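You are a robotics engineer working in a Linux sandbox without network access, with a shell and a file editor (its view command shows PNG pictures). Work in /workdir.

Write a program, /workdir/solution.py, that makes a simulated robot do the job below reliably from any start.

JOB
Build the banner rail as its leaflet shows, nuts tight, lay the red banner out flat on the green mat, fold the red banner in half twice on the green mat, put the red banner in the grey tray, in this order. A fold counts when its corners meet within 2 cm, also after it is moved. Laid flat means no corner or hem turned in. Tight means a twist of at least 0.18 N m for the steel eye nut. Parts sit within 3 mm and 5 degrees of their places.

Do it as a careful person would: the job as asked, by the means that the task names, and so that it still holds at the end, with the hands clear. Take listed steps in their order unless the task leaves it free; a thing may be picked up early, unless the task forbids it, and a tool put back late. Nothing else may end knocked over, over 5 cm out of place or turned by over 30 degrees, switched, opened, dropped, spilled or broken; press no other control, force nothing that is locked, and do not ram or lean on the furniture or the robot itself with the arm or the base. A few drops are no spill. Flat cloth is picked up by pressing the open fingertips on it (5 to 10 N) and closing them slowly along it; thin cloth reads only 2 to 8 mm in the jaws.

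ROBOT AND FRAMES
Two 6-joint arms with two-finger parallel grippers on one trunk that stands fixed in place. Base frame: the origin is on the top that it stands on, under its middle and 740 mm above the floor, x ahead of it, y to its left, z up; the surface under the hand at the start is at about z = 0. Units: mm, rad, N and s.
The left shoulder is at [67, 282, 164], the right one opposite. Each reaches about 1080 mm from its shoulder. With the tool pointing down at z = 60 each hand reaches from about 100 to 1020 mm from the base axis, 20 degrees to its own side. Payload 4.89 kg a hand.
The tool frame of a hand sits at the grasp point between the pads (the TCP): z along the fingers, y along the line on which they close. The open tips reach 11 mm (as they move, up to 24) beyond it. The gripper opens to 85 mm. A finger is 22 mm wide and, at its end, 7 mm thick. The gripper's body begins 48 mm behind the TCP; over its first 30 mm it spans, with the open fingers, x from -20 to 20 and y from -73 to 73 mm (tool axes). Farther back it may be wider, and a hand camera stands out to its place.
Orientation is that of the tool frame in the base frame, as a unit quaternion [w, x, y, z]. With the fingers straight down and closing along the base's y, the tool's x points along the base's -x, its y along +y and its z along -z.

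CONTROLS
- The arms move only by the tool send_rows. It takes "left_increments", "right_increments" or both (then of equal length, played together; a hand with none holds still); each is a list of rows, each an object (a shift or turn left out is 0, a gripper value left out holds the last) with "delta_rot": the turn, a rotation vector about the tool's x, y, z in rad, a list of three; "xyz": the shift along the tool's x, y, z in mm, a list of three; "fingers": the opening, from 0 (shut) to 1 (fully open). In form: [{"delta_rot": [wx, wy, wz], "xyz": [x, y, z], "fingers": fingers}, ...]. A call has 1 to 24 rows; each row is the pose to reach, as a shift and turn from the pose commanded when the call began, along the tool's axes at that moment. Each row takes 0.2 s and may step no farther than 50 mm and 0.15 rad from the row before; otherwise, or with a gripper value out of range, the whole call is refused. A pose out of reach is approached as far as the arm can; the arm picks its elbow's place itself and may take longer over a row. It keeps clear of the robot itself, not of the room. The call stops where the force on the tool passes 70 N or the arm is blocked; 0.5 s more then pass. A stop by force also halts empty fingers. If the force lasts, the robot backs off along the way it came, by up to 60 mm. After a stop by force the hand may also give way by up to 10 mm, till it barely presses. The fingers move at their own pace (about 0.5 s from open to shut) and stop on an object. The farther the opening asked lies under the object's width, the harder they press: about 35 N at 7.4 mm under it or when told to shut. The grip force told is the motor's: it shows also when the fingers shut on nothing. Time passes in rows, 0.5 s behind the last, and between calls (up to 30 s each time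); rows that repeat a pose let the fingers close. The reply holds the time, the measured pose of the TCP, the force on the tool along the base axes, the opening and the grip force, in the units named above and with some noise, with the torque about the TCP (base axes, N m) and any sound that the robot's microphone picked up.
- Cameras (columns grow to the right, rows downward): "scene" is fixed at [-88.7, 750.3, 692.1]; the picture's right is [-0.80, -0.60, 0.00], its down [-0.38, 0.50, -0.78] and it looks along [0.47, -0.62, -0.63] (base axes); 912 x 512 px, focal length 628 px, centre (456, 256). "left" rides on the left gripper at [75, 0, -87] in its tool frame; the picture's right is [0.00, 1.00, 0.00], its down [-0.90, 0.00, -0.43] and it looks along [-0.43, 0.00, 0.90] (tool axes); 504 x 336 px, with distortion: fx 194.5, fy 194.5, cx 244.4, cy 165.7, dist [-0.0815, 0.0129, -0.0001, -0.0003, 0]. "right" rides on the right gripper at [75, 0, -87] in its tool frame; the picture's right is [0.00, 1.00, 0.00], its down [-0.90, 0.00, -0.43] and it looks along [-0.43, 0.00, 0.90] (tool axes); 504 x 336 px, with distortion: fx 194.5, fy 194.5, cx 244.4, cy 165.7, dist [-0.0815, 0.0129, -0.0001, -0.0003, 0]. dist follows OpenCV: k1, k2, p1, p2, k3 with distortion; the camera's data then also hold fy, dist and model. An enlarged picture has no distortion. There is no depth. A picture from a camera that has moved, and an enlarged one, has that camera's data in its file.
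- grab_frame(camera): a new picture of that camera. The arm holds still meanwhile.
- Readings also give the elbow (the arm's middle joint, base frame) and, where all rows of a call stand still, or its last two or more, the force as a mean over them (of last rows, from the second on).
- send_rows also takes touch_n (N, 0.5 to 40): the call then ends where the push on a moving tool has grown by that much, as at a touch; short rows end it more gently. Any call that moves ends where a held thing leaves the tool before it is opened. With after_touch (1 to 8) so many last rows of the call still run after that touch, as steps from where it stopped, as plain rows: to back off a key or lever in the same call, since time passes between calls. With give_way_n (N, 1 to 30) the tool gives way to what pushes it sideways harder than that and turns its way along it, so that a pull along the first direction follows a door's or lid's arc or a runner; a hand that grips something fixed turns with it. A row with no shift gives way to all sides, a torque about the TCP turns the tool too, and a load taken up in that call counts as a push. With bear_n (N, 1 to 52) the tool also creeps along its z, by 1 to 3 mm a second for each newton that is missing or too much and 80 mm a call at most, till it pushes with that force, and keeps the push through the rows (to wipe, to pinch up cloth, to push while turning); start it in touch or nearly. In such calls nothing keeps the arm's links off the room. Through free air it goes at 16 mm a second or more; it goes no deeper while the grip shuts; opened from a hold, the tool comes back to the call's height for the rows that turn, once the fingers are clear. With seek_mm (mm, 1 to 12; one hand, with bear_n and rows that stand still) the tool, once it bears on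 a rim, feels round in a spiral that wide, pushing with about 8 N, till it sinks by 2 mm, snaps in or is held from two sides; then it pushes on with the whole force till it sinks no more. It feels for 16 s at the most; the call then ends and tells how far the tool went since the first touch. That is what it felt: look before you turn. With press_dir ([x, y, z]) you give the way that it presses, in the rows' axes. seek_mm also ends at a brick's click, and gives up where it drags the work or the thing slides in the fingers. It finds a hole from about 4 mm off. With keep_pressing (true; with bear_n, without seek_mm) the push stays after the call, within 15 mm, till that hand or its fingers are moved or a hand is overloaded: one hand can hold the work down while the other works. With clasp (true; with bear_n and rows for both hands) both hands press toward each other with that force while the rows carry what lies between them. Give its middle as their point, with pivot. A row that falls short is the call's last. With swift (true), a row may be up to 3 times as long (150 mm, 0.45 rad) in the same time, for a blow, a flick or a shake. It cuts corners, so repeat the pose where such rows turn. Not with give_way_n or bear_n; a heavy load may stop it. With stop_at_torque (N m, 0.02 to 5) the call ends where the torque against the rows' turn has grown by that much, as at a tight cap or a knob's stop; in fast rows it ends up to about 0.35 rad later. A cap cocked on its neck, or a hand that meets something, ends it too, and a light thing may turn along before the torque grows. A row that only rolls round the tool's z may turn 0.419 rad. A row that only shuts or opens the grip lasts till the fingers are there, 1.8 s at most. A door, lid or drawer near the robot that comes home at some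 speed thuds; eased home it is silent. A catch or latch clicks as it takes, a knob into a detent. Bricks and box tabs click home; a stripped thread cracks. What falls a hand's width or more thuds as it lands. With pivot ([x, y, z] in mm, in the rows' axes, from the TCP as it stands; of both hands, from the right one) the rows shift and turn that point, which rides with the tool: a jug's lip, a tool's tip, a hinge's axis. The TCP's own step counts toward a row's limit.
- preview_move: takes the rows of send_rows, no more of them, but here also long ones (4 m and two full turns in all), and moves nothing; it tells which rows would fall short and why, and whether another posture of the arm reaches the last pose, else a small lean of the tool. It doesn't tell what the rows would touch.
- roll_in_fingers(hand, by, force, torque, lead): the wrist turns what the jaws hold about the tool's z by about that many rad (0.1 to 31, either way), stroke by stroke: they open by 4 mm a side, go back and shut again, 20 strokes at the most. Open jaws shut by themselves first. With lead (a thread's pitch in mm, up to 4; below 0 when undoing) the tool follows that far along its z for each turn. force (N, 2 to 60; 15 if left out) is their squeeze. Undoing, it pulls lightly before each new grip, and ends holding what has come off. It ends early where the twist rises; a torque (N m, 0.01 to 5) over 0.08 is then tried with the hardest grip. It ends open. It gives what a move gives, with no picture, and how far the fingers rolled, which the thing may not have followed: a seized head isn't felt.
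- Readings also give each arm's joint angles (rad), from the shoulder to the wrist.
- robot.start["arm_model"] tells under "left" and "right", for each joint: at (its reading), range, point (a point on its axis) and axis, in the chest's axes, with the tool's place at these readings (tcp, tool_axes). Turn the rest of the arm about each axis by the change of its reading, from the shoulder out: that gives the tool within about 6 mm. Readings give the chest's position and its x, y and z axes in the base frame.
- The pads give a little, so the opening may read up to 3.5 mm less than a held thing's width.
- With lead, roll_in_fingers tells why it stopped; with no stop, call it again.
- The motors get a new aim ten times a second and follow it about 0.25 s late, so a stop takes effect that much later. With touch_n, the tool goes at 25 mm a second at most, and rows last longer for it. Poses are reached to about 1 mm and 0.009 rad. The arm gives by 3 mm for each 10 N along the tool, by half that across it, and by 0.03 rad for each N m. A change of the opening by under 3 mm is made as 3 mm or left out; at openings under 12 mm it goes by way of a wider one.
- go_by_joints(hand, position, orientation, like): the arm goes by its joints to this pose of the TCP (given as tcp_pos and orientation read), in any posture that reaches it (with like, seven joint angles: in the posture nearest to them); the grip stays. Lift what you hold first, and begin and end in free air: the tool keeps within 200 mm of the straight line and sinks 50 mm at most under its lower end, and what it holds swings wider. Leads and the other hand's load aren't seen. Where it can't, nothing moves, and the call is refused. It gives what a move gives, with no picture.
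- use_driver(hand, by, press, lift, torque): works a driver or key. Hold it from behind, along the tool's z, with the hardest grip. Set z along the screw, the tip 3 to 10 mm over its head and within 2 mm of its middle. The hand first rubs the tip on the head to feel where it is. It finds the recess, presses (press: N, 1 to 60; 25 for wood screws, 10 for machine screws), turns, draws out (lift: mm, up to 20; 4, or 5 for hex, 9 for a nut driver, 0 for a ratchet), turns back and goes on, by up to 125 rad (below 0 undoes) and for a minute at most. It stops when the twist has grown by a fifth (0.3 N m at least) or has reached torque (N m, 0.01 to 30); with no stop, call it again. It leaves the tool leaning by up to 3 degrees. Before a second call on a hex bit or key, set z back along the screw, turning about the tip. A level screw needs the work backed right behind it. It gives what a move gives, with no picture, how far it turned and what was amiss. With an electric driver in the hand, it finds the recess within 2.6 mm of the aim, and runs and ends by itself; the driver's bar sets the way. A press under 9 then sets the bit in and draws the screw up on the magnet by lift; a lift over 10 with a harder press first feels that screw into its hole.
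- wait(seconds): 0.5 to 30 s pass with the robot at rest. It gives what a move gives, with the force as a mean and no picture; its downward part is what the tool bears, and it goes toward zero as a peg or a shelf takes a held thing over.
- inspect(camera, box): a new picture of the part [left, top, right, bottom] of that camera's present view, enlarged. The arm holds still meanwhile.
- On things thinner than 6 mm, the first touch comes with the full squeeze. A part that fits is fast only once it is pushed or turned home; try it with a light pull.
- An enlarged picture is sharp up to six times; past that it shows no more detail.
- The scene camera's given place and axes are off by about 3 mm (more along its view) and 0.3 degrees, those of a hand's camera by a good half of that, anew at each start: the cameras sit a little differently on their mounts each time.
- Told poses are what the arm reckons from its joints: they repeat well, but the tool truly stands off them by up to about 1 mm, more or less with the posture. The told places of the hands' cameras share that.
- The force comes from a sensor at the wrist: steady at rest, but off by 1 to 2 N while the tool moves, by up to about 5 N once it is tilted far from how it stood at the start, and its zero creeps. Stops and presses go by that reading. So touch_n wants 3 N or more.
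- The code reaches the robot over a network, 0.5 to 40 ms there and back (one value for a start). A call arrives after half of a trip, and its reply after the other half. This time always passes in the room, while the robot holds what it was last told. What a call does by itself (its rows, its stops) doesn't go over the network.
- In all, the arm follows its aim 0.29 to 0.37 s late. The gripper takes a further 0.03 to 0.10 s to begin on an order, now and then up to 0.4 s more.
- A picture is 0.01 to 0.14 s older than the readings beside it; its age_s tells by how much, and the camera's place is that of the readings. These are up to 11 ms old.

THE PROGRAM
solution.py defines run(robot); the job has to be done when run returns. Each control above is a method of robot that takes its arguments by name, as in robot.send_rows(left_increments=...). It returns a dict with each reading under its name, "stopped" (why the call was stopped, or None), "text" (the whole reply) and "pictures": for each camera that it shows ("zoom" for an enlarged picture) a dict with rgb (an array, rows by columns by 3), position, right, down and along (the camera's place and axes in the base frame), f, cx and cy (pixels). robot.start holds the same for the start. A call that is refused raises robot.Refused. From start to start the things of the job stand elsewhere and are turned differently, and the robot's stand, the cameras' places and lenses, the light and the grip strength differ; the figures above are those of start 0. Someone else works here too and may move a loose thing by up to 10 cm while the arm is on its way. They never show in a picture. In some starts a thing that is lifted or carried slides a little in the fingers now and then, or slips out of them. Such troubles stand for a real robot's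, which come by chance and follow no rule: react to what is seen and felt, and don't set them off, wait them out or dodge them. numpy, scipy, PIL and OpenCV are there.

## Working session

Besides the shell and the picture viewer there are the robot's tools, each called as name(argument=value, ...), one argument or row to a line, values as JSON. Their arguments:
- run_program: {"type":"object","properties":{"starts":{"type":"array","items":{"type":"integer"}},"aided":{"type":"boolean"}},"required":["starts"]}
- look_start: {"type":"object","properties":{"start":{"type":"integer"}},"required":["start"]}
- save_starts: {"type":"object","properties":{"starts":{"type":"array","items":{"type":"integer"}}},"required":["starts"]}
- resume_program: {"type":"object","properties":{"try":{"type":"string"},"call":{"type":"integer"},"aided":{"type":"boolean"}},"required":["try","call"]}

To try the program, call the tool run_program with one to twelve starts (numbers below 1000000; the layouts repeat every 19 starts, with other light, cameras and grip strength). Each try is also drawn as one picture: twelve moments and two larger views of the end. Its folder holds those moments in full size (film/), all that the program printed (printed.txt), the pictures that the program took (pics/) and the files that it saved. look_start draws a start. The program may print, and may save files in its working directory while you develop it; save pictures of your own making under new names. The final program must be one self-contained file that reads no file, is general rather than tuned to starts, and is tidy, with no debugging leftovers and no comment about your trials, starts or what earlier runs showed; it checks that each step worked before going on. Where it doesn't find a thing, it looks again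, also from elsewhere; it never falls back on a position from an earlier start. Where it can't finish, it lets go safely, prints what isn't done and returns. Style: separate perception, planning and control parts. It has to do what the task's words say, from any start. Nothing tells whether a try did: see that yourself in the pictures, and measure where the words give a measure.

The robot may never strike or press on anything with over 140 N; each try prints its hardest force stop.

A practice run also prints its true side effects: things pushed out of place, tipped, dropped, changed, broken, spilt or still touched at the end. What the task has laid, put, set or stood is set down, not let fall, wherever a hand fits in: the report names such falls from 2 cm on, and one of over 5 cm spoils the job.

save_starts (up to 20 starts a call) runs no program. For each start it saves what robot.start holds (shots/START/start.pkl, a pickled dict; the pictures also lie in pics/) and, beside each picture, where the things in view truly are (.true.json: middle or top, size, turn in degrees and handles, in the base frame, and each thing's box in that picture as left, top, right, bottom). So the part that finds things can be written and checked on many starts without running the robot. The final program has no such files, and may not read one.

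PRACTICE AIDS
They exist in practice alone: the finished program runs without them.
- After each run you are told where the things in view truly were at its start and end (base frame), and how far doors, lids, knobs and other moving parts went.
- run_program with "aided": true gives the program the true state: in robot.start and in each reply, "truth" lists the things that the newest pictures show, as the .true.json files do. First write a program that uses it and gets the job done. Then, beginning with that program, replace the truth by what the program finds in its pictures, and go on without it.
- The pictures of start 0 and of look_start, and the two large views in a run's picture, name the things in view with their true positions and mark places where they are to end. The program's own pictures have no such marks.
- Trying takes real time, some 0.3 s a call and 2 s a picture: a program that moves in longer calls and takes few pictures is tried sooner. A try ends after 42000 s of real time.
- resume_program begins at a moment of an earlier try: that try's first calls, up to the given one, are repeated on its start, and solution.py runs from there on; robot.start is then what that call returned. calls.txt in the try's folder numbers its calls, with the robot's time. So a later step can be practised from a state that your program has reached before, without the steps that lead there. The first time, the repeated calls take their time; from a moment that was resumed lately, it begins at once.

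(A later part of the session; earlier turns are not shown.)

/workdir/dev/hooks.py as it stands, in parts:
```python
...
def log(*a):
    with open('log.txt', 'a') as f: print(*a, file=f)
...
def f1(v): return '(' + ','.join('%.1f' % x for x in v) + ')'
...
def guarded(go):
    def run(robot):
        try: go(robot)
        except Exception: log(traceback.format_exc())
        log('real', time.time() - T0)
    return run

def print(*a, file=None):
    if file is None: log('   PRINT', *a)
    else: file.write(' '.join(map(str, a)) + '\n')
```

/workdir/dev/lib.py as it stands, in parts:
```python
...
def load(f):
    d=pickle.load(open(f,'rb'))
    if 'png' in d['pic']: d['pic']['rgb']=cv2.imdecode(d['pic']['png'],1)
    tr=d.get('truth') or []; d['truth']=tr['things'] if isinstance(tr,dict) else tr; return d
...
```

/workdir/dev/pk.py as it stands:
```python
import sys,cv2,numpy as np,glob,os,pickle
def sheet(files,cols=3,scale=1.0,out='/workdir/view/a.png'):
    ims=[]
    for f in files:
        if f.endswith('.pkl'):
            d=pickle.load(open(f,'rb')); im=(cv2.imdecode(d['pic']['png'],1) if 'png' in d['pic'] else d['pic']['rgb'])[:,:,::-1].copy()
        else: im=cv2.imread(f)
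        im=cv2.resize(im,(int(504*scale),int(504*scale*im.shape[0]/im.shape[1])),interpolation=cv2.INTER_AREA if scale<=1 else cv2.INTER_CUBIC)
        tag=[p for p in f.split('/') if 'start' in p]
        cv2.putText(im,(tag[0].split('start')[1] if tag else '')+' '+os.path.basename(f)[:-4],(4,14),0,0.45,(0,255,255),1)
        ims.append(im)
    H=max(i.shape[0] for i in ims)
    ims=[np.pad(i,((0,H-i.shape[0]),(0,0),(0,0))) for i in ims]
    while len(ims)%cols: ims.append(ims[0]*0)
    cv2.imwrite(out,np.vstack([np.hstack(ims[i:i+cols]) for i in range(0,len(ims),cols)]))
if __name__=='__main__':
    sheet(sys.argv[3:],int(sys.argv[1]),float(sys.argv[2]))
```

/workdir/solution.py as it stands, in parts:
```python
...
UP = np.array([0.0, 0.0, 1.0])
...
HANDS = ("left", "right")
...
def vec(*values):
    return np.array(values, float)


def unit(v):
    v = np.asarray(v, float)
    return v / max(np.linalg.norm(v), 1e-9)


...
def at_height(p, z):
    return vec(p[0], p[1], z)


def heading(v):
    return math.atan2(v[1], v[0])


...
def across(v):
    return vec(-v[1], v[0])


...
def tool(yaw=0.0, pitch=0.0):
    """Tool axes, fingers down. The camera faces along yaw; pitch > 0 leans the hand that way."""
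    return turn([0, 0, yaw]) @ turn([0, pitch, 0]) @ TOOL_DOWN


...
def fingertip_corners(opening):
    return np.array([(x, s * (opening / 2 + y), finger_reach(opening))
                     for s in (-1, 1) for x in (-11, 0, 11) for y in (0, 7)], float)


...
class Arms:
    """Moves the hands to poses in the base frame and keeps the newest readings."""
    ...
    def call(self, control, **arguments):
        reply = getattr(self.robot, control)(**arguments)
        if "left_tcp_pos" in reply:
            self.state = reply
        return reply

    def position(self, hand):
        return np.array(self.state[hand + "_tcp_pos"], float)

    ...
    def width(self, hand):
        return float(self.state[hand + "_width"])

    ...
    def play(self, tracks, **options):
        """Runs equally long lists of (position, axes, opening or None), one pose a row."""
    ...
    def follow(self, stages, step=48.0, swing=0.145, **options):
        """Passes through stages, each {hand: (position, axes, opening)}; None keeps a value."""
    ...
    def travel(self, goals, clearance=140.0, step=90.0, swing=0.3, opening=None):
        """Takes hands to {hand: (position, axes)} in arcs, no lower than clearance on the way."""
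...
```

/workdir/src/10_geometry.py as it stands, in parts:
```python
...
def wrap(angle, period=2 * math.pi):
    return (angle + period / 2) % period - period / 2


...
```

View /workdir/view/a.png

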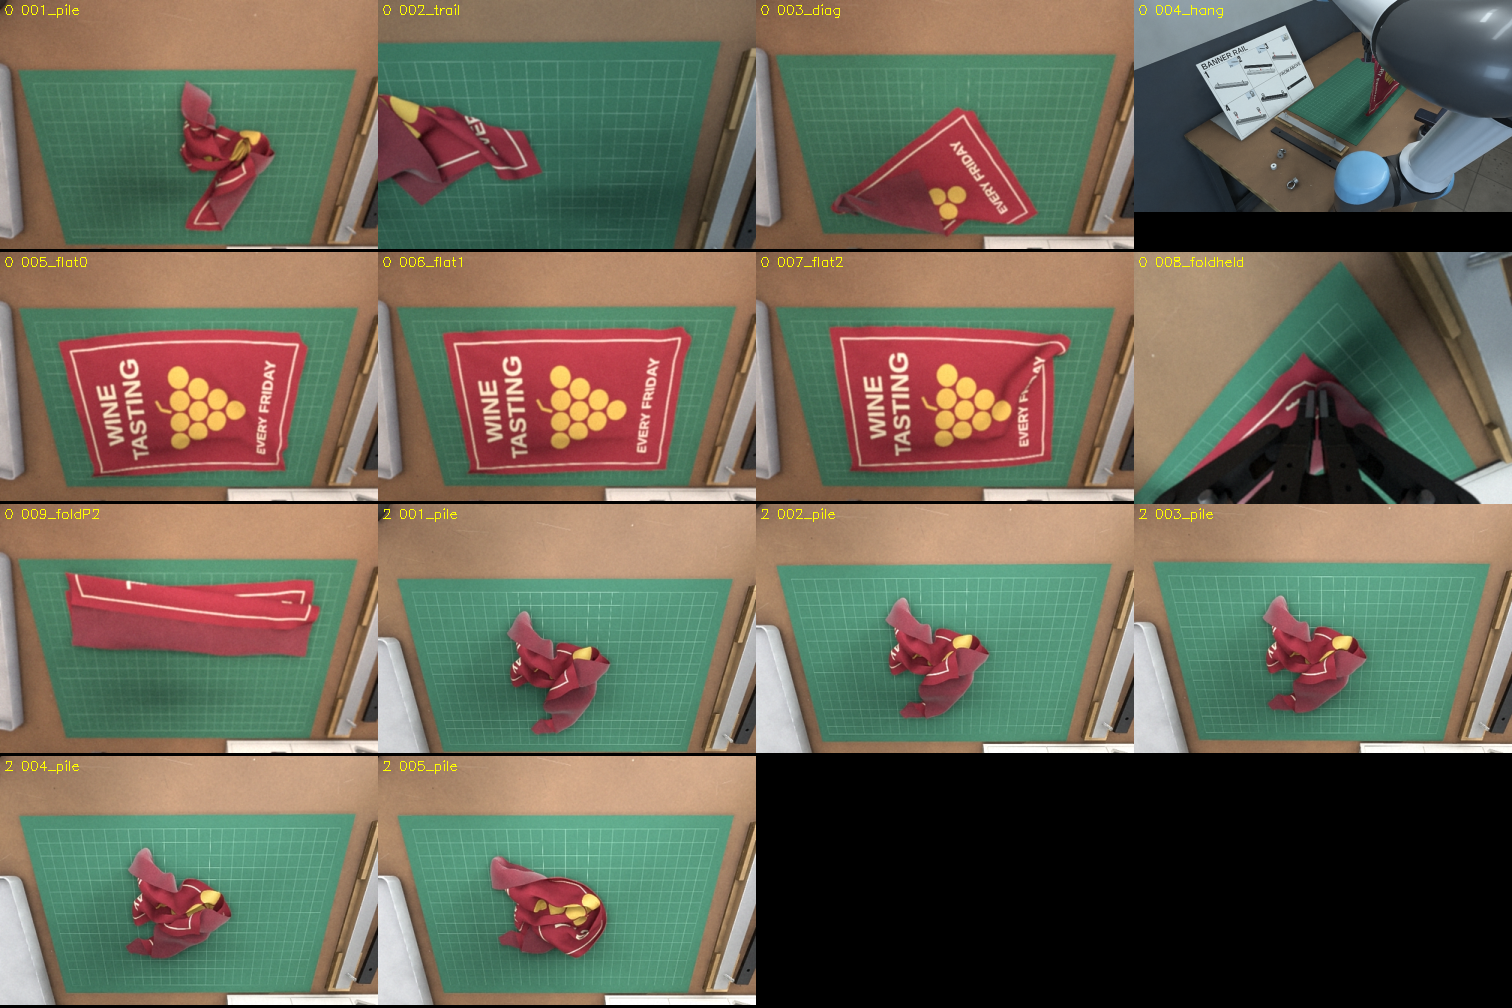

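View /workdir/start0/pics/000_scene.png

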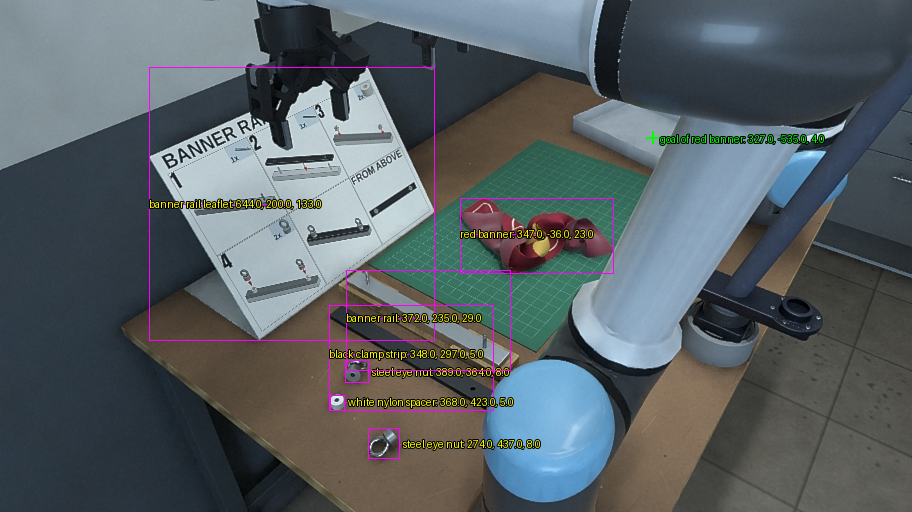

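```bash
cd /workdir && grep -n "bear_n" dev/e*.py | head; cat dev/e4.py | head -40; cat runs/008_start0/log.txt | cut -c1-150 | head -60; python - <<'E'
import pickle
d=pickle.load(open('runs/006_start0/006_flat1.pkl','rb'))
tr=d['truth']; tr=tr['things'] if isinstance(tr,dict) else tr
for t in tr:
    if t['name'] in('red banner','grey tray','green mat'): print(t)
E
sed -n 38,46p runs/006_start0/calls.txt | cut -c1-150
```

```text
dev/e5.py:6:    a.call('send_rows',**{h+'_increments':rows for h in T},bear_n=bear)
dev/e6.py:35:        r=a.call('send_rows',right_increments=[{}]*4,bear_n=10,seek_mm=3); st(a,'right','seek'); log(r['text'].split('time_s')[0],r['text'].split('chest axes')[1][60:])
dev/e6.py:44:            r=a.call('send_rows',right_increments=[{}]*4,bear_n=10,seek_mm=3); st(a,'right','seek'); log(r['text'].split('time_s')[0],r['text'].split('chest axes')[1][60:])
dev/e7.py:5:    r=a.call('send_rows',right_increments=[{}]*4,bear_n=8); st(a,'right','bear'); log(tr(a,'steel eye nut'))
dev/e7.py:6:    r=a.call('send_rows',right_increments=[{}]*4,bear_n=8,seek_mm=3); st(a,'right','seek'); log(r['text'][:600]); log(tr(a,'steel eye nut'))
dev/e7.py:9:        r=a.call('send_rows',right_increments=[{'delta_rot':[0,0,0.3*i]} for i in range(1,4)],bear_n=6,give_way_n=3)
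dev/e8.py:9:    r=a.call('send_rows',right_increments=[{}]*3,bear_n=6); S(a,'bear')
dev/e8.py:10:    r=a.call('send_rows',right_increments=[{'delta_rot':[0,0,0.39*i]} for i in range(1,5)],bear_n=6); S(a,'turn')
dev/e8.py:11:    r=a.call('send_rows',right_increments=[{'delta_rot':[0,0,0.39*i]} for i in range(1,9)],bear_n=6); S(a,'turn')
dev/e8.py:15:        r=a.call('send_rows',right_increments=[{'delta_rot':[0,0,math.pi*i/8]} for i in range(1,9)],bear_n=6 if k<4 else 15,stop_at_torque=0.3); S(a,'turn')
def aim(a,h,P,dist,yaw,pitch,**k):
    R=tool(yaw,pitch); return a.move(h,np.array(P,float)-R@CAMERA_ALONG*dist-R@CAMERA_AT,R,**k)
def zoomat(a,h,P,half,tag):
    R=a.axes(h); d=R.T@(np.array(P,float)-a.position(h))-CAMERA_AT
    z=d@CAMERA_ALONG; u=244.4+194.5*d[1]/z; v=165.7+194.5*(d@vec(-0.903,0,-0.43))/z; w=194.5*half/z
    return snap(a,h,tag,[u-1.5*w,v-w,u+1.5*w,v+w])
def run(robot):
    log(time.time())
    a=Arms(robot)
    r=snap(a,'right','flat',[100,0,390,190]); C,c,t=corners(r); log(t)
    idx=sorted(range(4),key=lambda i:C[i,0]); near=sorted(idx[:2],key=lambda i:-C[i,1])
    c0=C[near[1]]
    # right hand pinches near the right near corner closing along x; left looks along -y
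    for n,(off,yaw,op) in enumerate([((45,60),math.pi/2,44),((12,130),math.pi/2,44)]):
        p=c0[:2]+vec(*off)
        a.follow([{'right':(at_height(p,110),tool(yaw),op)},{'right':(at_height(p,34),)}],step=90,swing=0.3)
        aim(a,'left',at_height(p,10),300,-math.pi/2,-0.55,step=90,swing=0.3)
        a.move('right',at_height(p,15),touch_n=4); st(a,'right','touch')
        q=a.position('right')-UP*1.5; R=a.axes('right')
        for k,w in enumerate((op,32,22,14,0)):
            a.play({'right':[(q+UP*0.25*k+vec(0,0.6*(-1)**k,0),R,w)]}); st(a,'right','close')
            zoomat(a,'left',at_height(p,18),32,f'p{n}_{w}')
        a.shift('right',UP*25); st(a,'right','lift')
        zoomat(a,'left',at_height(p,25),32,f'p{n}_lift')
        a.shift('right',-UP*20); a.move('right',opening=50); a.shift('right',UP*60)
    log(time.time())
reach right (225, -262) ["right hand would fall short: row 2 (row 2: the arm would meet the robot's body; short by 46.0 mm and 0.0 rad; no clear postu
reach right (200, -262) ["right hand would fall short: row 2 (row 2: the arm would meet the robot's body; short by 96.0 mm and 0.0 rad; no clear postu
reach right (200, -300) ["right hand would fall short: row 2 (row 2: the arm would meet the robot's body; short by 128.0 mm and 0.0 rad; no clear post
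reach right (180, -330) ["right hand would fall short: row 2 (row 2: the arm would meet the robot's body; short by 216.0 mm and 0.0 rad; no clear post
reach right (250, -420) ["right hand would fall short: row 1, 2 (row 1: the arm would meet the robot's body; short by 14.0 mm and 0.0 rad; another pos
reach right (300, -600) ['ok', 'ok', 'ok', 'ok']
reach right (500, -600) ['ok', 'ok', 'ok', 'ok']
reach right (37, 172) ['right hand would fall short: row 1, 2 (row 1: the arm would meet the other arm; short by 29.0 mm and 0.0 rad; no clear posture
reach right (67, 291) ['right hand would fall short: row 1, 2 (row 1: the arm would meet the other arm; short by 93.0 mm and 0.0 rad; no clear posture
reach right (121, 293) ['right hand would fall short: row 1, 2 (row 1: the arm would meet the other arm; short by 12.0 mm and 0.0 rad; no clear postur
reach right (492, 285) ['ok', 'ok', 'ok', 'right hand would fall short: row 1, 2 (row 1: joint 6 at its end (1 is at the shoulder); short by 93.0 mm a
reach left (37, 172) ['ok', 'ok', 'ok', 'left hand would fall short: row 1, 2 (row 1: joint 6 at its end (1 is at the shoulder); short by 69.0 mm and 
reach left (40, 226) ["left hand would fall short: row 2 (row 2: the arm would meet the robot's body; short by 125.0 mm and 0.0 rad; another posture o
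reach left (79, 264) ["left hand would fall short: row 2 (row 2: the arm would meet the robot's body; short by 201.0 mm and 0.0 rad; no clear posture 
reach left (121, 293) ["left hand would fall short: row 2 (row 2: the arm would meet the robot's body; short by 215.0 mm and 0.0 rad; no clear posture
reach left (171, 362) ["left hand would fall short: row 1, 2 (row 1: the arm would meet the robot's body; short by 27.0 mm and 0.0 rad; no clear postu
reach left (176, 391) ["left hand would fall short: row 1, 2 (row 1: the arm would meet the robot's body; short by 49.0 mm and 0.0 rad; no clear postu
reach left (198, 357) ["left hand would fall short: row 2 (row 2: the arm would meet the robot's body; short by 218.0 mm and 0.0 rad; no clear posture
reach left (214, 421) ["left hand would fall short: row 1, 2 (row 1: the arm would meet the robot's body; short by 42.0 mm and 0.0 rad; no clear postu
reach left (228, 432) ["left hand would fall short: row 1, 2 (row 1: the arm would meet the robot's body; short by 39.0 mm and 0.0 rad; no clear postu
reach left (242, 399) ["left hand would fall short: row 1, 2 (row 1: the arm would meet the robot's body; short by 3.0 mm and 0.0 rad; no clear postur
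reach left (202, 185) ['ok', 'ok', 'ok', 'left hand would fall short: row 1, 2 (row 1: joint 6 at its end (1 is at the shoulder); short by 21.0 mm and
reach left (593, 460) ['ok', 'ok', 'ok', 'ok']
pinch F1 50 dt=3.5 79.3 l [242.7, 66.8, 28.7] F [-2.1, 1.3, 14.1] w 2.4 g 34.6 
pinch F1 50 dt=3.5 79.3 r [248.7, -273.6, 37.6] F [0.2, 0.2, -0.2] w 0.0 g 25.3 
lifted F1 80.6 l [242.7, 66.7, 51.6] F [1.3, -0.5, -0.6] w 2.4 g 35.0 
lifted F1 80.6 r [240.3, -275.2, 55.6] F [0.1, 0.1, 0.3] w 0.0 g 25.2 
fold1 [[502.0, 127.0, 7.0], [233.0, 115.0, 4.0], [227.0, -293.0, 8.0], [485.0, -305.0, 22.0]] 0.96 22.0
RESULT [[269.0, 12.0, 3.0], [258.0, -12.0, 14.0]]
pinch F2 56 dt=7.9 94.4 r [323.7, 119.5, 28.5] F [0.9, 0.2, 6.8] w 7.6 g 28.0 
lifted F2 95.5 r [323.4, 119.4, 50.4] F [0.2, 0.2, -0.2] w 7.6 g 27.2 
fold2 [[491.0, 129.0, 5.0], [298.0, 106.0, 4.0], [227.0, -293.0, 8.0], [488.0, -305.0, 21.0]] 0.91 37.0
{'name': 'red banner', 'centre': [370.0, -99.0, 5.0], 'corners': [[247.0, 111.0, 13.0], [240.0, -310.0, 8.0], [499.0, -313.0, 23.0], [498.0, 119.0, 6.0]], 'top_z': 23.0, 'own_corners': [[498.0, 119.0, 6.0], [239.0, 100.0, 4.0], [240.0, -310.0, 8.0], [499.0, -313.0, 23.0]], 'lies_open': 0.97}
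{'name': 'green mat', 'top': [372.0, -100.0, 3.0], 'size': [560.0, 340.0], 'yaw': -90.0}
38 65.8 s send_rows
39 66.9 s send_rows
40 68.6 s send_rows
41 70.4 s send_rows
42 70.4 s inspect
43 72.2 s send_rows
44 73.6 s send_rows
45 74.4 s send_rows
46 77.1 s send_rows
```

```bash
cd /workdir && cat > dev/cl.py <<'E'

WIDE=[100,0,390,190]
def banner():
    for t in TRUTH.get('now', []):
        if t['name']=='red banner': return t
def corners(): return np.array(banner()['own_corners'],float)
def logc(tag):
    t=banner()
    if t: log('   C',tag,*[f1(c).replace('.0','') for c in t['own_corners']],'open',t['lies_open'],'top',t['top_z'])
def snap(arms,hand,box=WIDE):
    return arms.call('inspect',camera=hand,box=box)
def pinch(arms,spots,opening=50,force=7,n=4,floor=3.0,drift=None):
    tips=lambda r:-(fingertip_corners(opening)@r.T)[:,2].min()
    arms.follow([{h:(at_height(p,max(arms.aim[h][0][2],90)),) for h,(p,r) in spots.items()} if 0 else {h:(at_height(p,100),r,opening) for h,(p,r) in spots.items()},{h:(at_height(p,floor+tips(r)+12),) for h,(p,r) in spots.items()}],step=90,swing=0.3)
    tr={}
    for h in spots:
        p,r=arms.aim[h]; d=vec(0,0,0) if drift is None else drift[h]
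        tr[h]=[(p,r,opening)]*5+[(p+d*k/n,r,opening*(1-k/n)) for k in range(1,n+1)]+[(p+d,r,0)]
    arms.play(tr,bear_n=force)
    arms.follow([{h:(arms.position(h)+UP*25,) for h in spots}],step=13)
    return {h:arms.width(h)>0.4 for h in spots}
def release(arms,hs,opening=50):
    arms.follow([{h:(None,None,opening) for h in hs},{h:(arms.aim[h][0]+UP*70,) for h in hs}])
def view(arms,M):
    arms.follow([{h:(at_height(arms.aim[h][0],max(150,arms.aim[h][0][2])),) for h in HANDS}],step=100)
    arms.travel({'left':(vec(330,330,330),tool(0)),'right':(vec(M[0]-20,M[1],370),tool(0))},150,opening=85)
    snap(arms,'right'); logc('view')
E
cat > dev/c1.py <<'E'
def go(robot):
    arms=Arms(robot); M=vec(372,-100)
    snap(arms,'right'); C=corners(); logc('start')
    idx=sorted(range(4),key=lambda i:-C[i,1])
    L=vec(369,115); R=vec(370,-311); u=unit(L-R); ex=-across(u); y0=heading(ex)
    ok=pinch(arms,{'left':(L-u*18,tool(y0-math.pi/2)),'right':(R+u*18,tool(y0+math.pi/2))},56); logc('pinched')
    P={h:arms.aim[h][0][:2] for h in HANDS}
    def both(x,z): return {h:(at_height(P[h]+ex*x,z),) for h in HANDS}
    arms.follow([both(0,170)],step=30); logc('lifted'); snap(arms,'left',[100,0,400,250])
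    arms.follow([both(-80,165),both(-50,135),both(20,80),both(70,36)],step=30); logc('laid')
    release(arms,HANDS); view(arms,M)
run=guarded(go)
E
cat > dev/build.sh <<'E'
#!/bin/sh
cd /workdir; extra=""; for n in "$@"; do extra="$extra dev/$n.py"; done
cat src/*.py dev/hooks.py $extra > solution.py && python -c "import ast;ast.parse(open('solution.py').read())"
E
dev/build.sh cl c1
```

```text
(no output)
```

resume_program(
  try="006_start0",
  call=42,
  aided=true,
)

```text
start 0: the program ran to its end; ended at 93 s after 11 calls; force stops 0; side effects: none; picture: runs/017_start0/film.png
truly, at the start (base frame, mm): black clamp strip middle [348.0, 297.0, 5.0], turned 1.0 degrees; white nylon spacer middle [368.0, 423.0, 5.0], turned 15.0 degrees; steel eye nut middle [274.0, 437.0, 8.0], turned 161.0 degrees; steel eye nut middle [389.0, 364.0, 8.0], turned 29.0 degrees; red banner middle [347.0, -36.0, 23.0], its own corners [[218.0, -102.0, 4.0], [331.0, -54.0, 4.0], [498.0, -105.0, 4.0], [369.0, 24.0, 39.0]], 24% lying open; green mat top [372.0, -100.0, 3.0], turned -90.0 degrees; grey tray top [327.0, -535.0, 4.0], turned -103.0 degrees; banner rail leaflet middle [644.0, 200.0, 133.0], turned -90.0 degrees; banner rail middle [372.0, 235.0, 29.0], turned 0.0 degrees
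truly, at the end (base frame, mm): black clamp strip middle [348.0, 297.0, 5.0], turned 1.0 degrees; white nylon spacer middle [121.0, 293.0, 5.0], turned 81.0 degrees; white nylon spacer middle [368.0, 423.0, 5.0], turned 15.0 degrees; steel eye nut middle [274.0, 437.0, 8.0], turned 161.0 degrees; steel eye nut middle [389.0, 364.0, 8.0], turned 29.0 degrees; red banner middle [386.0, -102.0, 6.0], its own corners [[331.0, 120.0, 4.0], [321.0, 109.0, 4.0], [331.0, -315.0, 4.0], [360.0, -311.0, 4.0]], 50% lying open; green mat top [372.0, -100.0, 3.0], turned -90.0 degrees; grey tray top [327.0, -535.0, 4.0], turned -103.0 degrees; banner rail middle [372.0, 235.0, 29.0], turned 0.0 degrees; banner rail leaflet middle [644.0, 200.0, 133.0], turned -90.0 degrees
```

```bash
cd /workdir; cut -c1-190 runs/017_start0/log.txt; python dev/pk.py 3 1 runs/017_start0/*.pkl
```

```text
1   pic 001_snap
   C start (498,119,6) (239,100,4) (240,-310,8) (499,-313,23) open 0.97 top 23.0
2 72.6 pinch<go  l(368.1,98.8,33.5) F(0.7,-0.4,-0.8) T0.02 j-1.06 w56.4 r(368.2,-292.7,34.5) F(0.0,-0.2,0.3) T0.01 j-1.59 w56.4 
3 81.8 pinch<go bear_n=7 l(368.9,98.3,28.7) F(-0.1,-1.0,7.0) T0.00 j-1.07 w2.4 r(369.1,-292.7,29.6) F(1.1,0.9,7.0) T0.00 j-1.60 w7.2 
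4 83.1 pinch<go  l(368.6,99.2,53.6) F(0.0,-0.1,-0.3) T0.00 j-1.07 w2.4 r(367.3,-292.7,55.1) F(0.3,0.1,-0.2) T0.00 j-1.60 w2.4 
   C pinched (481,118,7) (252,109,4) (271,-322,5) (467,-317,24) open 0.83 top 49.0
5 84.6 go<run  l(368.7,99.0,169.6) F(-0.5,-0.3,-0.7) T-0.02 j-1.07 w2.4 r(368.3,-292.6,171.1) F(0.4,0.0,-1.0) T-0.01 j-1.59 w2.4 
   C lifted (391,117,30) (379,103,27) (386,-320,45) (405,-313,42) open 0.16 top 164.0
6   pic 002_snap
7 87.6 go<run  l(439.6,99.3,37.3) F(1.0,-0.3,4.7) T-0.01 j-1.14 w2.4 r(438.3,-292.5,36.4) F(-0.1,-0.2,1.4) T0.00 j-1.59 w2.4 
   C laid (331,120,4) (320,109,4) (346,-319,5) (363,-311,4) open 0.49 top 31.0
8 90.2 release<go  l(438.9,99.5,106.1) F(0.4,-0.5,0.3) T-0.02 j-1.14 w50.4 r(438.5,-292.3,106.9) F(0.0,0.4,-0.3) T-0.01 j-1.59 w50.0 
9 91.2 view<go  l(438.7,99.4,150.3) F(0.8,-0.2,0.3) T0.00 j-1.14 w50.4 r(438.2,-292.3,150.1) F(0.2,0.5,-0.3) T-0.01 j-1.59 w50.0 
10 93.3 view<go  l(330.2,329.9,330.3) F(0.1,-0.6,-0.4) T-0.01 j-0.17 w85.2 r(351.3,-100.4,370.2) F(0.4,0.0,0.3) T-0.02 j0.51 w84.8 
11   pic 003_snap
   C view (331,120,4) (321,109,4) (331,-315,4) (360,-311,4) open 0.5 top 24.0
real 824.6754496097565
```

View /workdir/view/a.png

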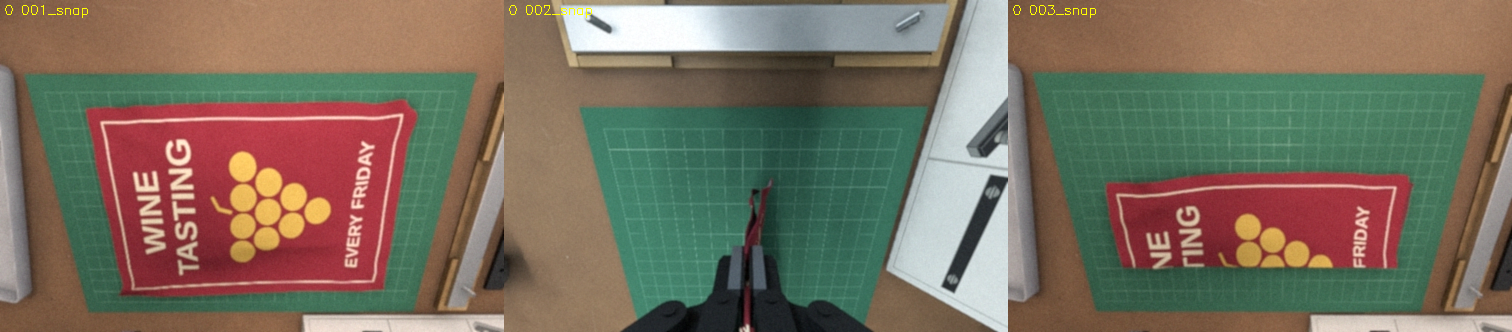

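```bash
cd /workdir && cat > dev/c2.py <<'E'
def go(robot):
    arms=Arms(robot); M=vec(372,-100)
    snap(arms,'right'); C=corners(); logc('start')
    L=vec(369,115); R=vec(370,-311); u=unit(L-R); ex=-across(u); y0=heading(ex)
    ok=pinch(arms,{'left':(L-u*22,tool(y0-math.pi/2)),'right':(R+u*22,tool(y0+math.pi/2))},50,n=3); logc('pinched')
    P={h:arms.aim[h][0][:2] for h in HANDS}
    def both(x,z): return {h:(at_height(P[h]+ex*x,z),) for h in HANDS}
    arms.follow([both(0,170),both(-80,160),both(-50,130),both(20,80),both(80,36)],step=30); logc('laid')
    release(arms,HANDS,24); view(arms,M)
    # fold 2 by drape, one hand
    C=corners(); mid=(C[:,:2].mean(0))
    ok=pinch(arms,{'right':(mid+ex*35,tool(y0))},70,force=10); logc('pinched2')
    arms.travel({'left':(vec(200,-50,230),tool(-0.2,-0.9))},150) if 0 else None
    P={'right':arms.aim['right'][0][:2]}
    def one(y,z): return {'right':(at_height(P['right']+u*y,z),)}
    arms.follow([one(0,100)],step=30); logc('lift100'); arms.call('grab_frame',camera='scene')
    arms.follow([one(0,255)],step=30); logc('lift250'); arms.call('grab_frame',camera='scene'); snap(arms,'right',[100,0,400,250])
    arms.follow([one(-100,245),one(-70,205),one(20,120),one(120,40)],step=30); logc('laid2')
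    release(arms,['right'],24); view(arms,M)
run=guarded(go)
E
dev/build.sh cl c2
```

```text
(no output)
```

resume_program(
  try="006_start0",
  call=42,
  aided=true,
)

```text
start 0: the program ran to its end; ended at 106 s after 22 calls; force stops 0; side effects: none; picture: runs/018_start0/film.png
truly, at the start (base frame, mm): black clamp strip middle [348.0, 297.0, 5.0], turned 1.0 degrees; white nylon spacer middle [368.0, 423.0, 5.0], turned 15.0 degrees; steel eye nut middle [274.0, 437.0, 8.0], turned 161.0 degrees; steel eye nut middle [389.0, 364.0, 8.0], turned 29.0 degrees; red banner middle [347.0, -36.0, 23.0], its own corners [[218.0, -102.0, 4.0], [331.0, -54.0, 4.0], [498.0, -105.0, 4.0], [369.0, 24.0, 39.0]], 24% lying open; green mat top [372.0, -100.0, 3.0], turned -90.0 degrees; grey tray top [327.0, -535.0, 4.0], turned -103.0 degrees; banner rail leaflet middle [644.0, 200.0, 133.0], turned -90.0 degrees; banner rail middle [372.0, 235.0, 29.0], turned 0.0 degrees
truly, at the end (base frame, mm): black clamp strip middle [348.0, 297.0, 5.0], turned 1.0 degrees; white nylon spacer middle [121.0, 293.0, 5.0], turned 81.0 degrees; white nylon spacer middle [368.0, 423.0, 5.0], turned 15.0 degrees; steel eye nut middle [274.0, 437.0, 8.0], turned 161.0 degrees; steel eye nut middle [389.0, 364.0, 8.0], turned 29.0 degrees; red banner middle [387.0, -73.0, 19.0], its own corners [[373.0, -26.0, 4.0], [348.0, -126.0, 12.0], [307.0, -146.0, 4.0], [416.0, -162.0, 4.0]], 23% lying open; green mat top [372.0, -100.0, 3.0], turned -90.0 degrees; grey tray top [327.0, -535.0, 4.0], turned -103.0 degrees; banner rail middle [372.0, 235.0, 29.0], turned 0.0 degrees; banner rail leaflet middle [644.0, 200.0, 133.0], turned -90.0 degrees
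```

```bash
cd /workdir; cut -c1-190 runs/018_start0/log.txt; python dev/pk.py 3 1 runs/018_start0/*.pkl
```

```text
1   pic 001_snap
   C start (498,119,6) (239,100,4) (240,-310,8) (499,-313,23) open 0.97 top 23.0
2 72.6 pinch<go  l(368.2,94.0,34.4) F(0.9,-0.7,-0.2) T0.01 j-1.06 w50.4 r(368.4,-288.7,35.9) F(-0.1,-0.1,0.1) T0.01 j-1.58 w50.4 
3 76.7 pinch<go bear_n=7 l(368.8,94.2,28.7) F(-0.1,-0.2,6.5) T-0.01 j-1.06 w2.4 r(369.3,-289.0,28.5) F(0.7,0.1,5.7) T-0.01 j-1.58 w2.4 
4 78.1 pinch<go  l(368.1,95.1,54.2) F(1.0,-0.6,-0.4) T-0.01 j-1.06 w2.4 r(368.1,-288.6,52.8) F(0.4,0.1,-0.6) T-0.04 j-1.59 w2.4 
   C pinched (481,120,6) (252,108,4) (272,-322,6) (473,-315,22) open 0.83 top 46.0
5 81.8 go<run  l(448.5,95.8,36.7) F(0.6,-0.7,2.1) T0.01 j-1.14 w2.4 r(448.0,-288.5,35.8) F(0.0,0.4,0.6) T-0.01 j-1.58 w2.4 
   C laid (340,122,6) (329,110,4) (350,-322,7) (351,-297,4) open 0.49 top 28.0
6 83.4 release<go  l(448.4,95.6,105.9) F(0.4,-0.1,0.4) T-0.03 j-1.14 w24.4 r(448.2,-288.5,105.6) F(0.3,0.2,0.0) T-0.01 j-1.58 w24.4 
7 84.3 view<go  l(448.2,95.6,149.5) F(0.7,-0.1,0.0) T0.00 j-1.14 w24.4 r(448.5,-288.4,149.4) F(0.3,-0.1,-0.2) T-0.02 j-1.58 w24.4 
8 86.4 view<go  l(329.2,329.4,330.1) F(0.8,-0.1,-0.3) T-0.01 j-0.16 w85.2 r(351.7,-100.3,369.9) F(0.5,-0.1,-0.1) T-0.02 j0.52 w84.8 
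9   pic 002_snap
   C view (340,122,6) (328,110,4) (345,-320,8) (351,-297,4) open 0.51 top 22.0
10 88.2 pinch<go  r(375.9,-95.9,32.0) F(0.1,0.4,0.2) T0.01 j0.50 w70.0 
11 93.1 pinch<go bear_n=10 r(376.5,-95.7,29.0) F(0.6,-0.6,11.2) T0.01 j0.50 w12.0 
12 94.4 pinch<go  r(375.9,-95.8,54.9) F(0.2,0.4,-0.2) T-0.01 j0.50 w11.6 
   C pinched2 (337,97,7) (325,81,4) (333,-290,8) (345,-272,4) open 0.45 top 50.0
13 95.5 go<run  r(376.3,-95.8,101.0) F(0.3,0.2,-0.3) T0.00 j0.50 w11.6 
   C lift100 (339,96,6) (315,54,4) (323,-273,7) (346,-271,4) open 0.41 top 95.0
14   pic 003_go
15 97.5 go<run  r(375.7,-96.0,255.3) F(0.5,0.1,-0.5) T0.00 j0.50 w11.6 
   C lift250 (368,-1,4) (336,-91,55) (333,-102,34) (415,-161,4) open 0.12 top 249.0
16   pic 004_go
17   pic 005_snap
18 101.6 go<run  r(375.4,24.3,42.0) F(-0.2,-0.6,2.5) T0.00 j0.70 w2.4 
   C laid2 (373,-26,4) (347,-124,12) (307,-145,4) (416,-162,4) open 0.21 top 59.0
19 103.2 release<go  r(375.6,24.7,110.7) F(0.3,0.4,-0.2) T0.00 j0.70 w24.4 
20 104.1 view<go  l(329.2,329.6,330.1) F(1.0,-0.5,0.2) T-0.01 j-0.16 w85.2 r(374.9,24.1,150.0) F(0.7,0.2,-0.1) T-0.01 j0.70 w24.4 
21 105.6 view<go  l(329.2,329.4,330.1) F(0.9,-0.6,-0.2) T-0.01 j-0.16 w85.2 r(351.7,-101.0,369.6) F(0.4,0.4,0.1) T0.00 j0.51 w85.2 
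22   pic 006_snap
   C view (373,-26,4) (348,-126,12) (307,-146,4) (416,-162,4) open 0.23 top 60.0
real 210.08197712898254
```

View /workdir/view/a.png

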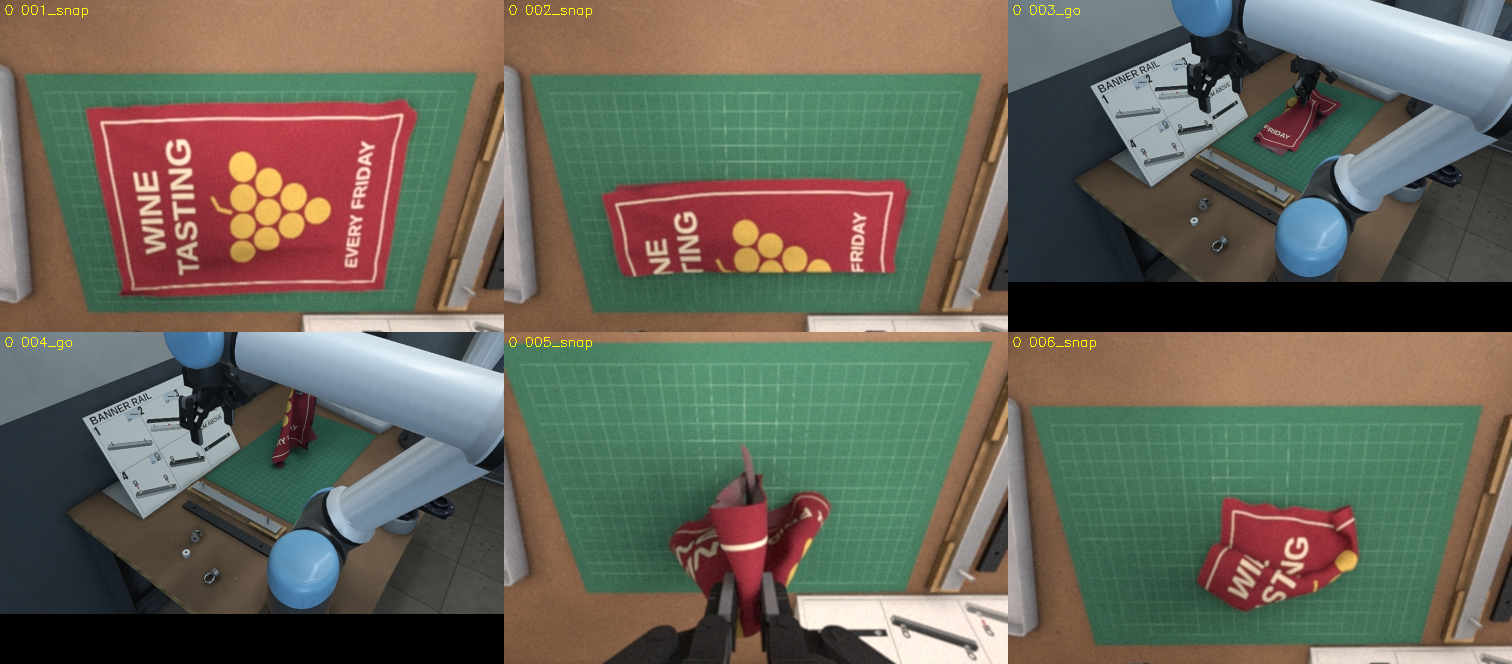

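```bash
cd /workdir && ls runs/007_start0/*.pkl | wc -l; python dev/pk.py 6 0.5 $(ls runs/007_start0/*.pkl | sed -n 2,13p); cut -c1-120 runs/007_start0/log.txt | sed -n 3,20p
```

```text
13
touch 76.0 r [285.4, -249.7, 26.3] F [0.6, -0.1, 1.6] w 44.0 g 0.3 stopped in row 1 (right hand): the force on the tool 
close 76.9 r [285.3, -249.3, 26.1] F [0.8, -2.1, 7.1] w 44.0 g 1.0 
close 78.6 r [285.3, -249.7, 27.4] F [-6.8, 0.5, 32.7] w 31.6 g 0.4 
close 79.6 r [284.9, -249.5, 28.1] F [0.8, -0.4, 3.5] w 22.0 g 0.7 
close 81.1 r [285.1, -250.1, 29.5] F [-0.1, 0.1, 2.9] w 12.8 g 0.0 stopped in row 1 (right hand): the force on the tool 
close 82.5 r [288.1, -248.3, 28.6] F [0.7, 0.0, 1.0] w 2.0 g 35.1 stopped in row 1 (right hand): the force on the tool p
lift 83.5 r [287.8, -248.8, 52.9] F [0.3, 0.2, -0.2] w 2.0 g 34.8 
touch 90.5 r [251.8, -180.0, 26.5] F [0.5, 0.4, 1.6] w 44.0 g 0.6 stopped in row 1 (right hand): the force on the tool c
close 91.4 r [251.8, -180.0, 26.3] F [0.6, 0.0, 4.3] w 44.4 g 0.5 
close 92.4 r [252.4, -179.6, 27.6] F [1.9, 1.5, 8.5] w 31.2 g 2.6 
close 93.4 r [251.9, -179.8, 27.9] F [-6.7, -5.3, 30.3] w 21.2 g 0.6 
close 94.9 r [253.4, -179.6, 28.5] F [3.8, 2.8, 6.8] w 13.2 g 1.1 stopped in row 1 (right hand): the force on the tool p
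close 95.9 r [251.6, -179.2, 28.8] F [1.1, 0.4, 2.3] w 2.8 g 6.0 
lift 96.9 r [251.1, -179.4, 50.3] F [0.2, 0.3, -0.1] w 2.8 g 6.2 
1798675821.2234395
```

View /workdir/view/a.png

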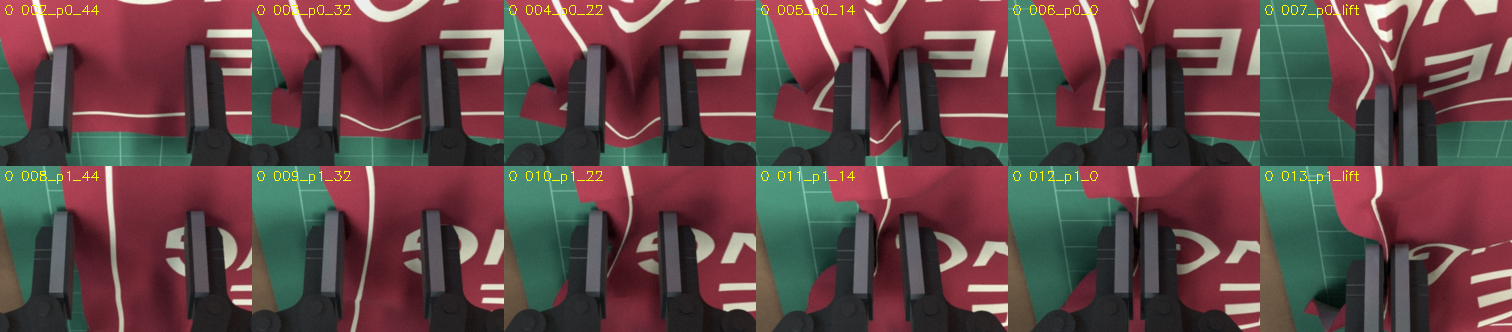

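```bash
cd /workdir
cat > dev/c3.py <<'E'
def hem(hand,H,n,yaw_near,W=42,inset=3):
    y=heading(n)-math.pi/2; y=yaw_near+wrap(y-yaw_near,math.pi)
    return (H-n*(inset+W/2),tool(y)),at_height(-n*W/2,0)
def hems(arms,T,W=42,force=7):
    ok=pinch(arms,{h:t[0] for h,t in T.items()},W,force,n=3,drift={h:t[1] for h,t in T.items()}); logc('pinched'); return ok
def go(robot):
    arms=Arms(robot); M=vec(372,-100); ex=vec(1,0); ey=vec(0,1); Y={'left':-math.pi/2,'right':math.pi/2}
    snap(arms,'right'); C=corners()
    # re-lay
    hems(arms,{'left':hem('left',vec(498,119-18),ex,Y['left']),'right':hem('right',vec(503,-311+18),ex,Y['right'])})
    d=arms.aim['left'][0][1]-arms.aim['right'][0][1]
    def both(x,z,y=M[1]+45,d=d): return {'left':(vec(M[0]+x,y+d/2,z),),'right':(vec(M[0]+x,y-d/2,z),)}
    arms.follow([both(-40,200,M[1]),both(-110,275,d=d-8)],step=40); logc('hang'); arms.call('grab_frame',camera='scene')
    arms.follow([both(-130,245),both(-60,180),both(20,100),both(100,36)],step=40); logc('laid')
    release(arms,HANDS,30); view(arms,M)
    # flip fold 1: near hem to far hem
    C=corners()[:,:2]; fl,nl,nr,fr=C; u=unit(fl+nl-fr-nr); n=-across(u)
    hems(arms,{'left':hem('left',nl-u*18,-n,Y['left']),'right':hem('right',nr+u*18,-n,Y['right'])})
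    P={h:arms.aim[h][0][:2] for h in HANDS}; G={'left':fl-u*18-n*45,'right':fr+u*18-n*45}
    def arch(f,z,hs): return {h:(at_height(P[h]+(G[h]-P[h])*f,z),) for h in hs}
    arms.follow([arch(f,z,HANDS) for f,z in ((0.15,70),(0.4,100),(0.65,95),(0.9,60),(1,40))],step=25); logc('flip1'); snap(arms,'left',[120,30,380,250])
    release(arms,HANDS,30); view(arms,M)
    # flip fold 2: left end to right end
    C=corners()[:,:2]; L=(C[0]+C[1])/2-n*55; R=(C[2]+C[3])/2-n*55
    hems(arms,{'left':hem('left',L,u,0)}) if arms.travel({'right':(vec(330,-480,300),tool(0))},200) is None else 0
    P={'left':arms.aim['left'][0][:2]}; G={'left':R+u*45}
    arms.follow([arch(f,z,['left']) for f,z in ((0.1,90),(0.3,150))],step=25); logc('flip2a'); arms.call('grab_frame',camera='scene')
    arms.follow([arch(f,z,['left']) for f,z in ((0.5,165),(0.7,135),(0.9,75),(1,44))],step=25); logc('flip2'); snap(arms,'left',[120,30,380,250])
    release(arms,['left'],30); view(arms,M)
run=guarded(go)
E
dev/build.sh cl c3
```

```text
(no output)
```

resume_program(
  try="006_start0",
  call=42,
  aided=true,
)

```text
start 0: the program ran to its end; ended at 121 s after 32 calls; force stops 0; side effects: none; picture: runs/019_start0/film.png
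truly, at the start (base frame, mm): black clamp strip middle [348.0, 297.0, 5.0], turned 1.0 degrees; white nylon spacer middle [368.0, 423.0, 5.0], turned 15.0 degrees; steel eye nut middle [274.0, 437.0, 8.0], turned 161.0 degrees; steel eye nut middle [389.0, 364.0, 8.0], turned 29.0 degrees; red banner middle [347.0, -36.0, 23.0], its own corners [[218.0, -102.0, 4.0], [331.0, -54.0, 4.0], [498.0, -105.0, 4.0], [369.0, 24.0, 39.0]], 24% lying open; green mat top [372.0, -100.0, 3.0], turned -90.0 degrees; grey tray top [327.0, -535.0, 4.0], turned -103.0 degrees; banner rail leaflet middle [644.0, 200.0, 133.0], turned -90.0 degrees; banner rail middle [372.0, 235.0, 29.0], turned 0.0 degrees
truly, at the end (base frame, mm): black clamp strip middle [348.0, 297.0, 5.0], turned 1.0 degrees; white nylon spacer middle [121.0, 293.0, 5.0], turned 81.0 degrees; white nylon spacer middle [368.0, 423.0, 5.0], turned 15.0 degrees; steel eye nut middle [274.0, 437.0, 8.0], turned 161.0 degrees; steel eye nut middle [389.0, 364.0, 8.0], turned 29.0 degrees; red banner middle [440.0, -150.0, 14.0], its own corners [[411.0, -77.0, 27.0], [433.0, -153.0, 28.0], [423.0, -254.0, 26.0], [501.0, -242.0, 13.0]], 21% lying open; green mat top [372.0, -100.0, 3.0], turned -90.0 degrees; grey tray top [327.0, -535.0, 4.0], turned -103.0 degrees; banner rail middle [372.0, 235.0, 29.0], turned 0.0 degrees; banner rail leaflet middle [644.0, 200.0, 133.0], turned -90.0 degrees
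```

```bash
cd /workdir; grep -E "bear_n|   C |STOP|Error|real" runs/019_start0/log.txt | cut -c1-170; python dev/pk.py 4 0.75 runs/019_start0/*.pkl
```

```text
3 76.0 pinch<hems bear_n=7 l(453.2,101.5,28.8) F(0.9,-0.5,7.9) T-0.01 j-1.15 w2.4 r(458.0,-292.7,28.4) F(2.0,0.0,6.9) T-0.01 j-1.59 w2.8 
   C pinched (454,118,28) (239,102,4) (244,-315,7) (459,-304,29) open 0.82 top 45.0
   C hang (263,155,250) (249,141,37) (249,-272,26) (263,-260,250) open 0.16 top 267.0
   C laid (472,159,11) (267,134,4) (259,-263,16) (474,-263,12) open 0.8 top 32.0
   C view (470,162,4) (267,134,4) (261,-264,16) (497,-254,14) open 0.85 top 25.0
13 92.6 pinch<hems bear_n=7 l(312.6,117.6,28.4) F(-4.7,3.9,27.3) T-0.01 j-1.02 w2.4 r(305.1,-244.1,28.6) F(0.5,1.2,17.2) T0.01 j-1.44 w2.0 
   C pinched (470,161,4) (305,149,31) (292,-259,41) (498,-254,14) open 0.72 top 53.0
   C flip1 (472,165,4) (412,165,18) (438,-259,20) (499,-246,14) open 0.41 top 35.0
   C view (472,165,4) (417,163,9) (428,-247,29) (500,-246,14) open 0.41 top 31.0
23 109.7 pinch<hems bear_n=7 l(391.7,118.2,29.5) F(1.1,1.5,7.8) T0.03 j0.46 w4.0 
   C pinched (470,170,4) (415,150,23) (426,-242,30) (499,-240,14) open 0.39 top 43.0
   C flip2a (377,47,6) (412,45,111) (426,-242,30) (499,-240,14) open 0.31 top 138.0
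   C flip2 (411,-78,27) (429,-167,28) (423,-255,25) (501,-242,13) open 0.21 top 48.0
   C view (411,-77,27) (433,-153,28) (423,-254,26) (501,-242,13) open 0.21 top 47.0
real 399.7047336101532
```

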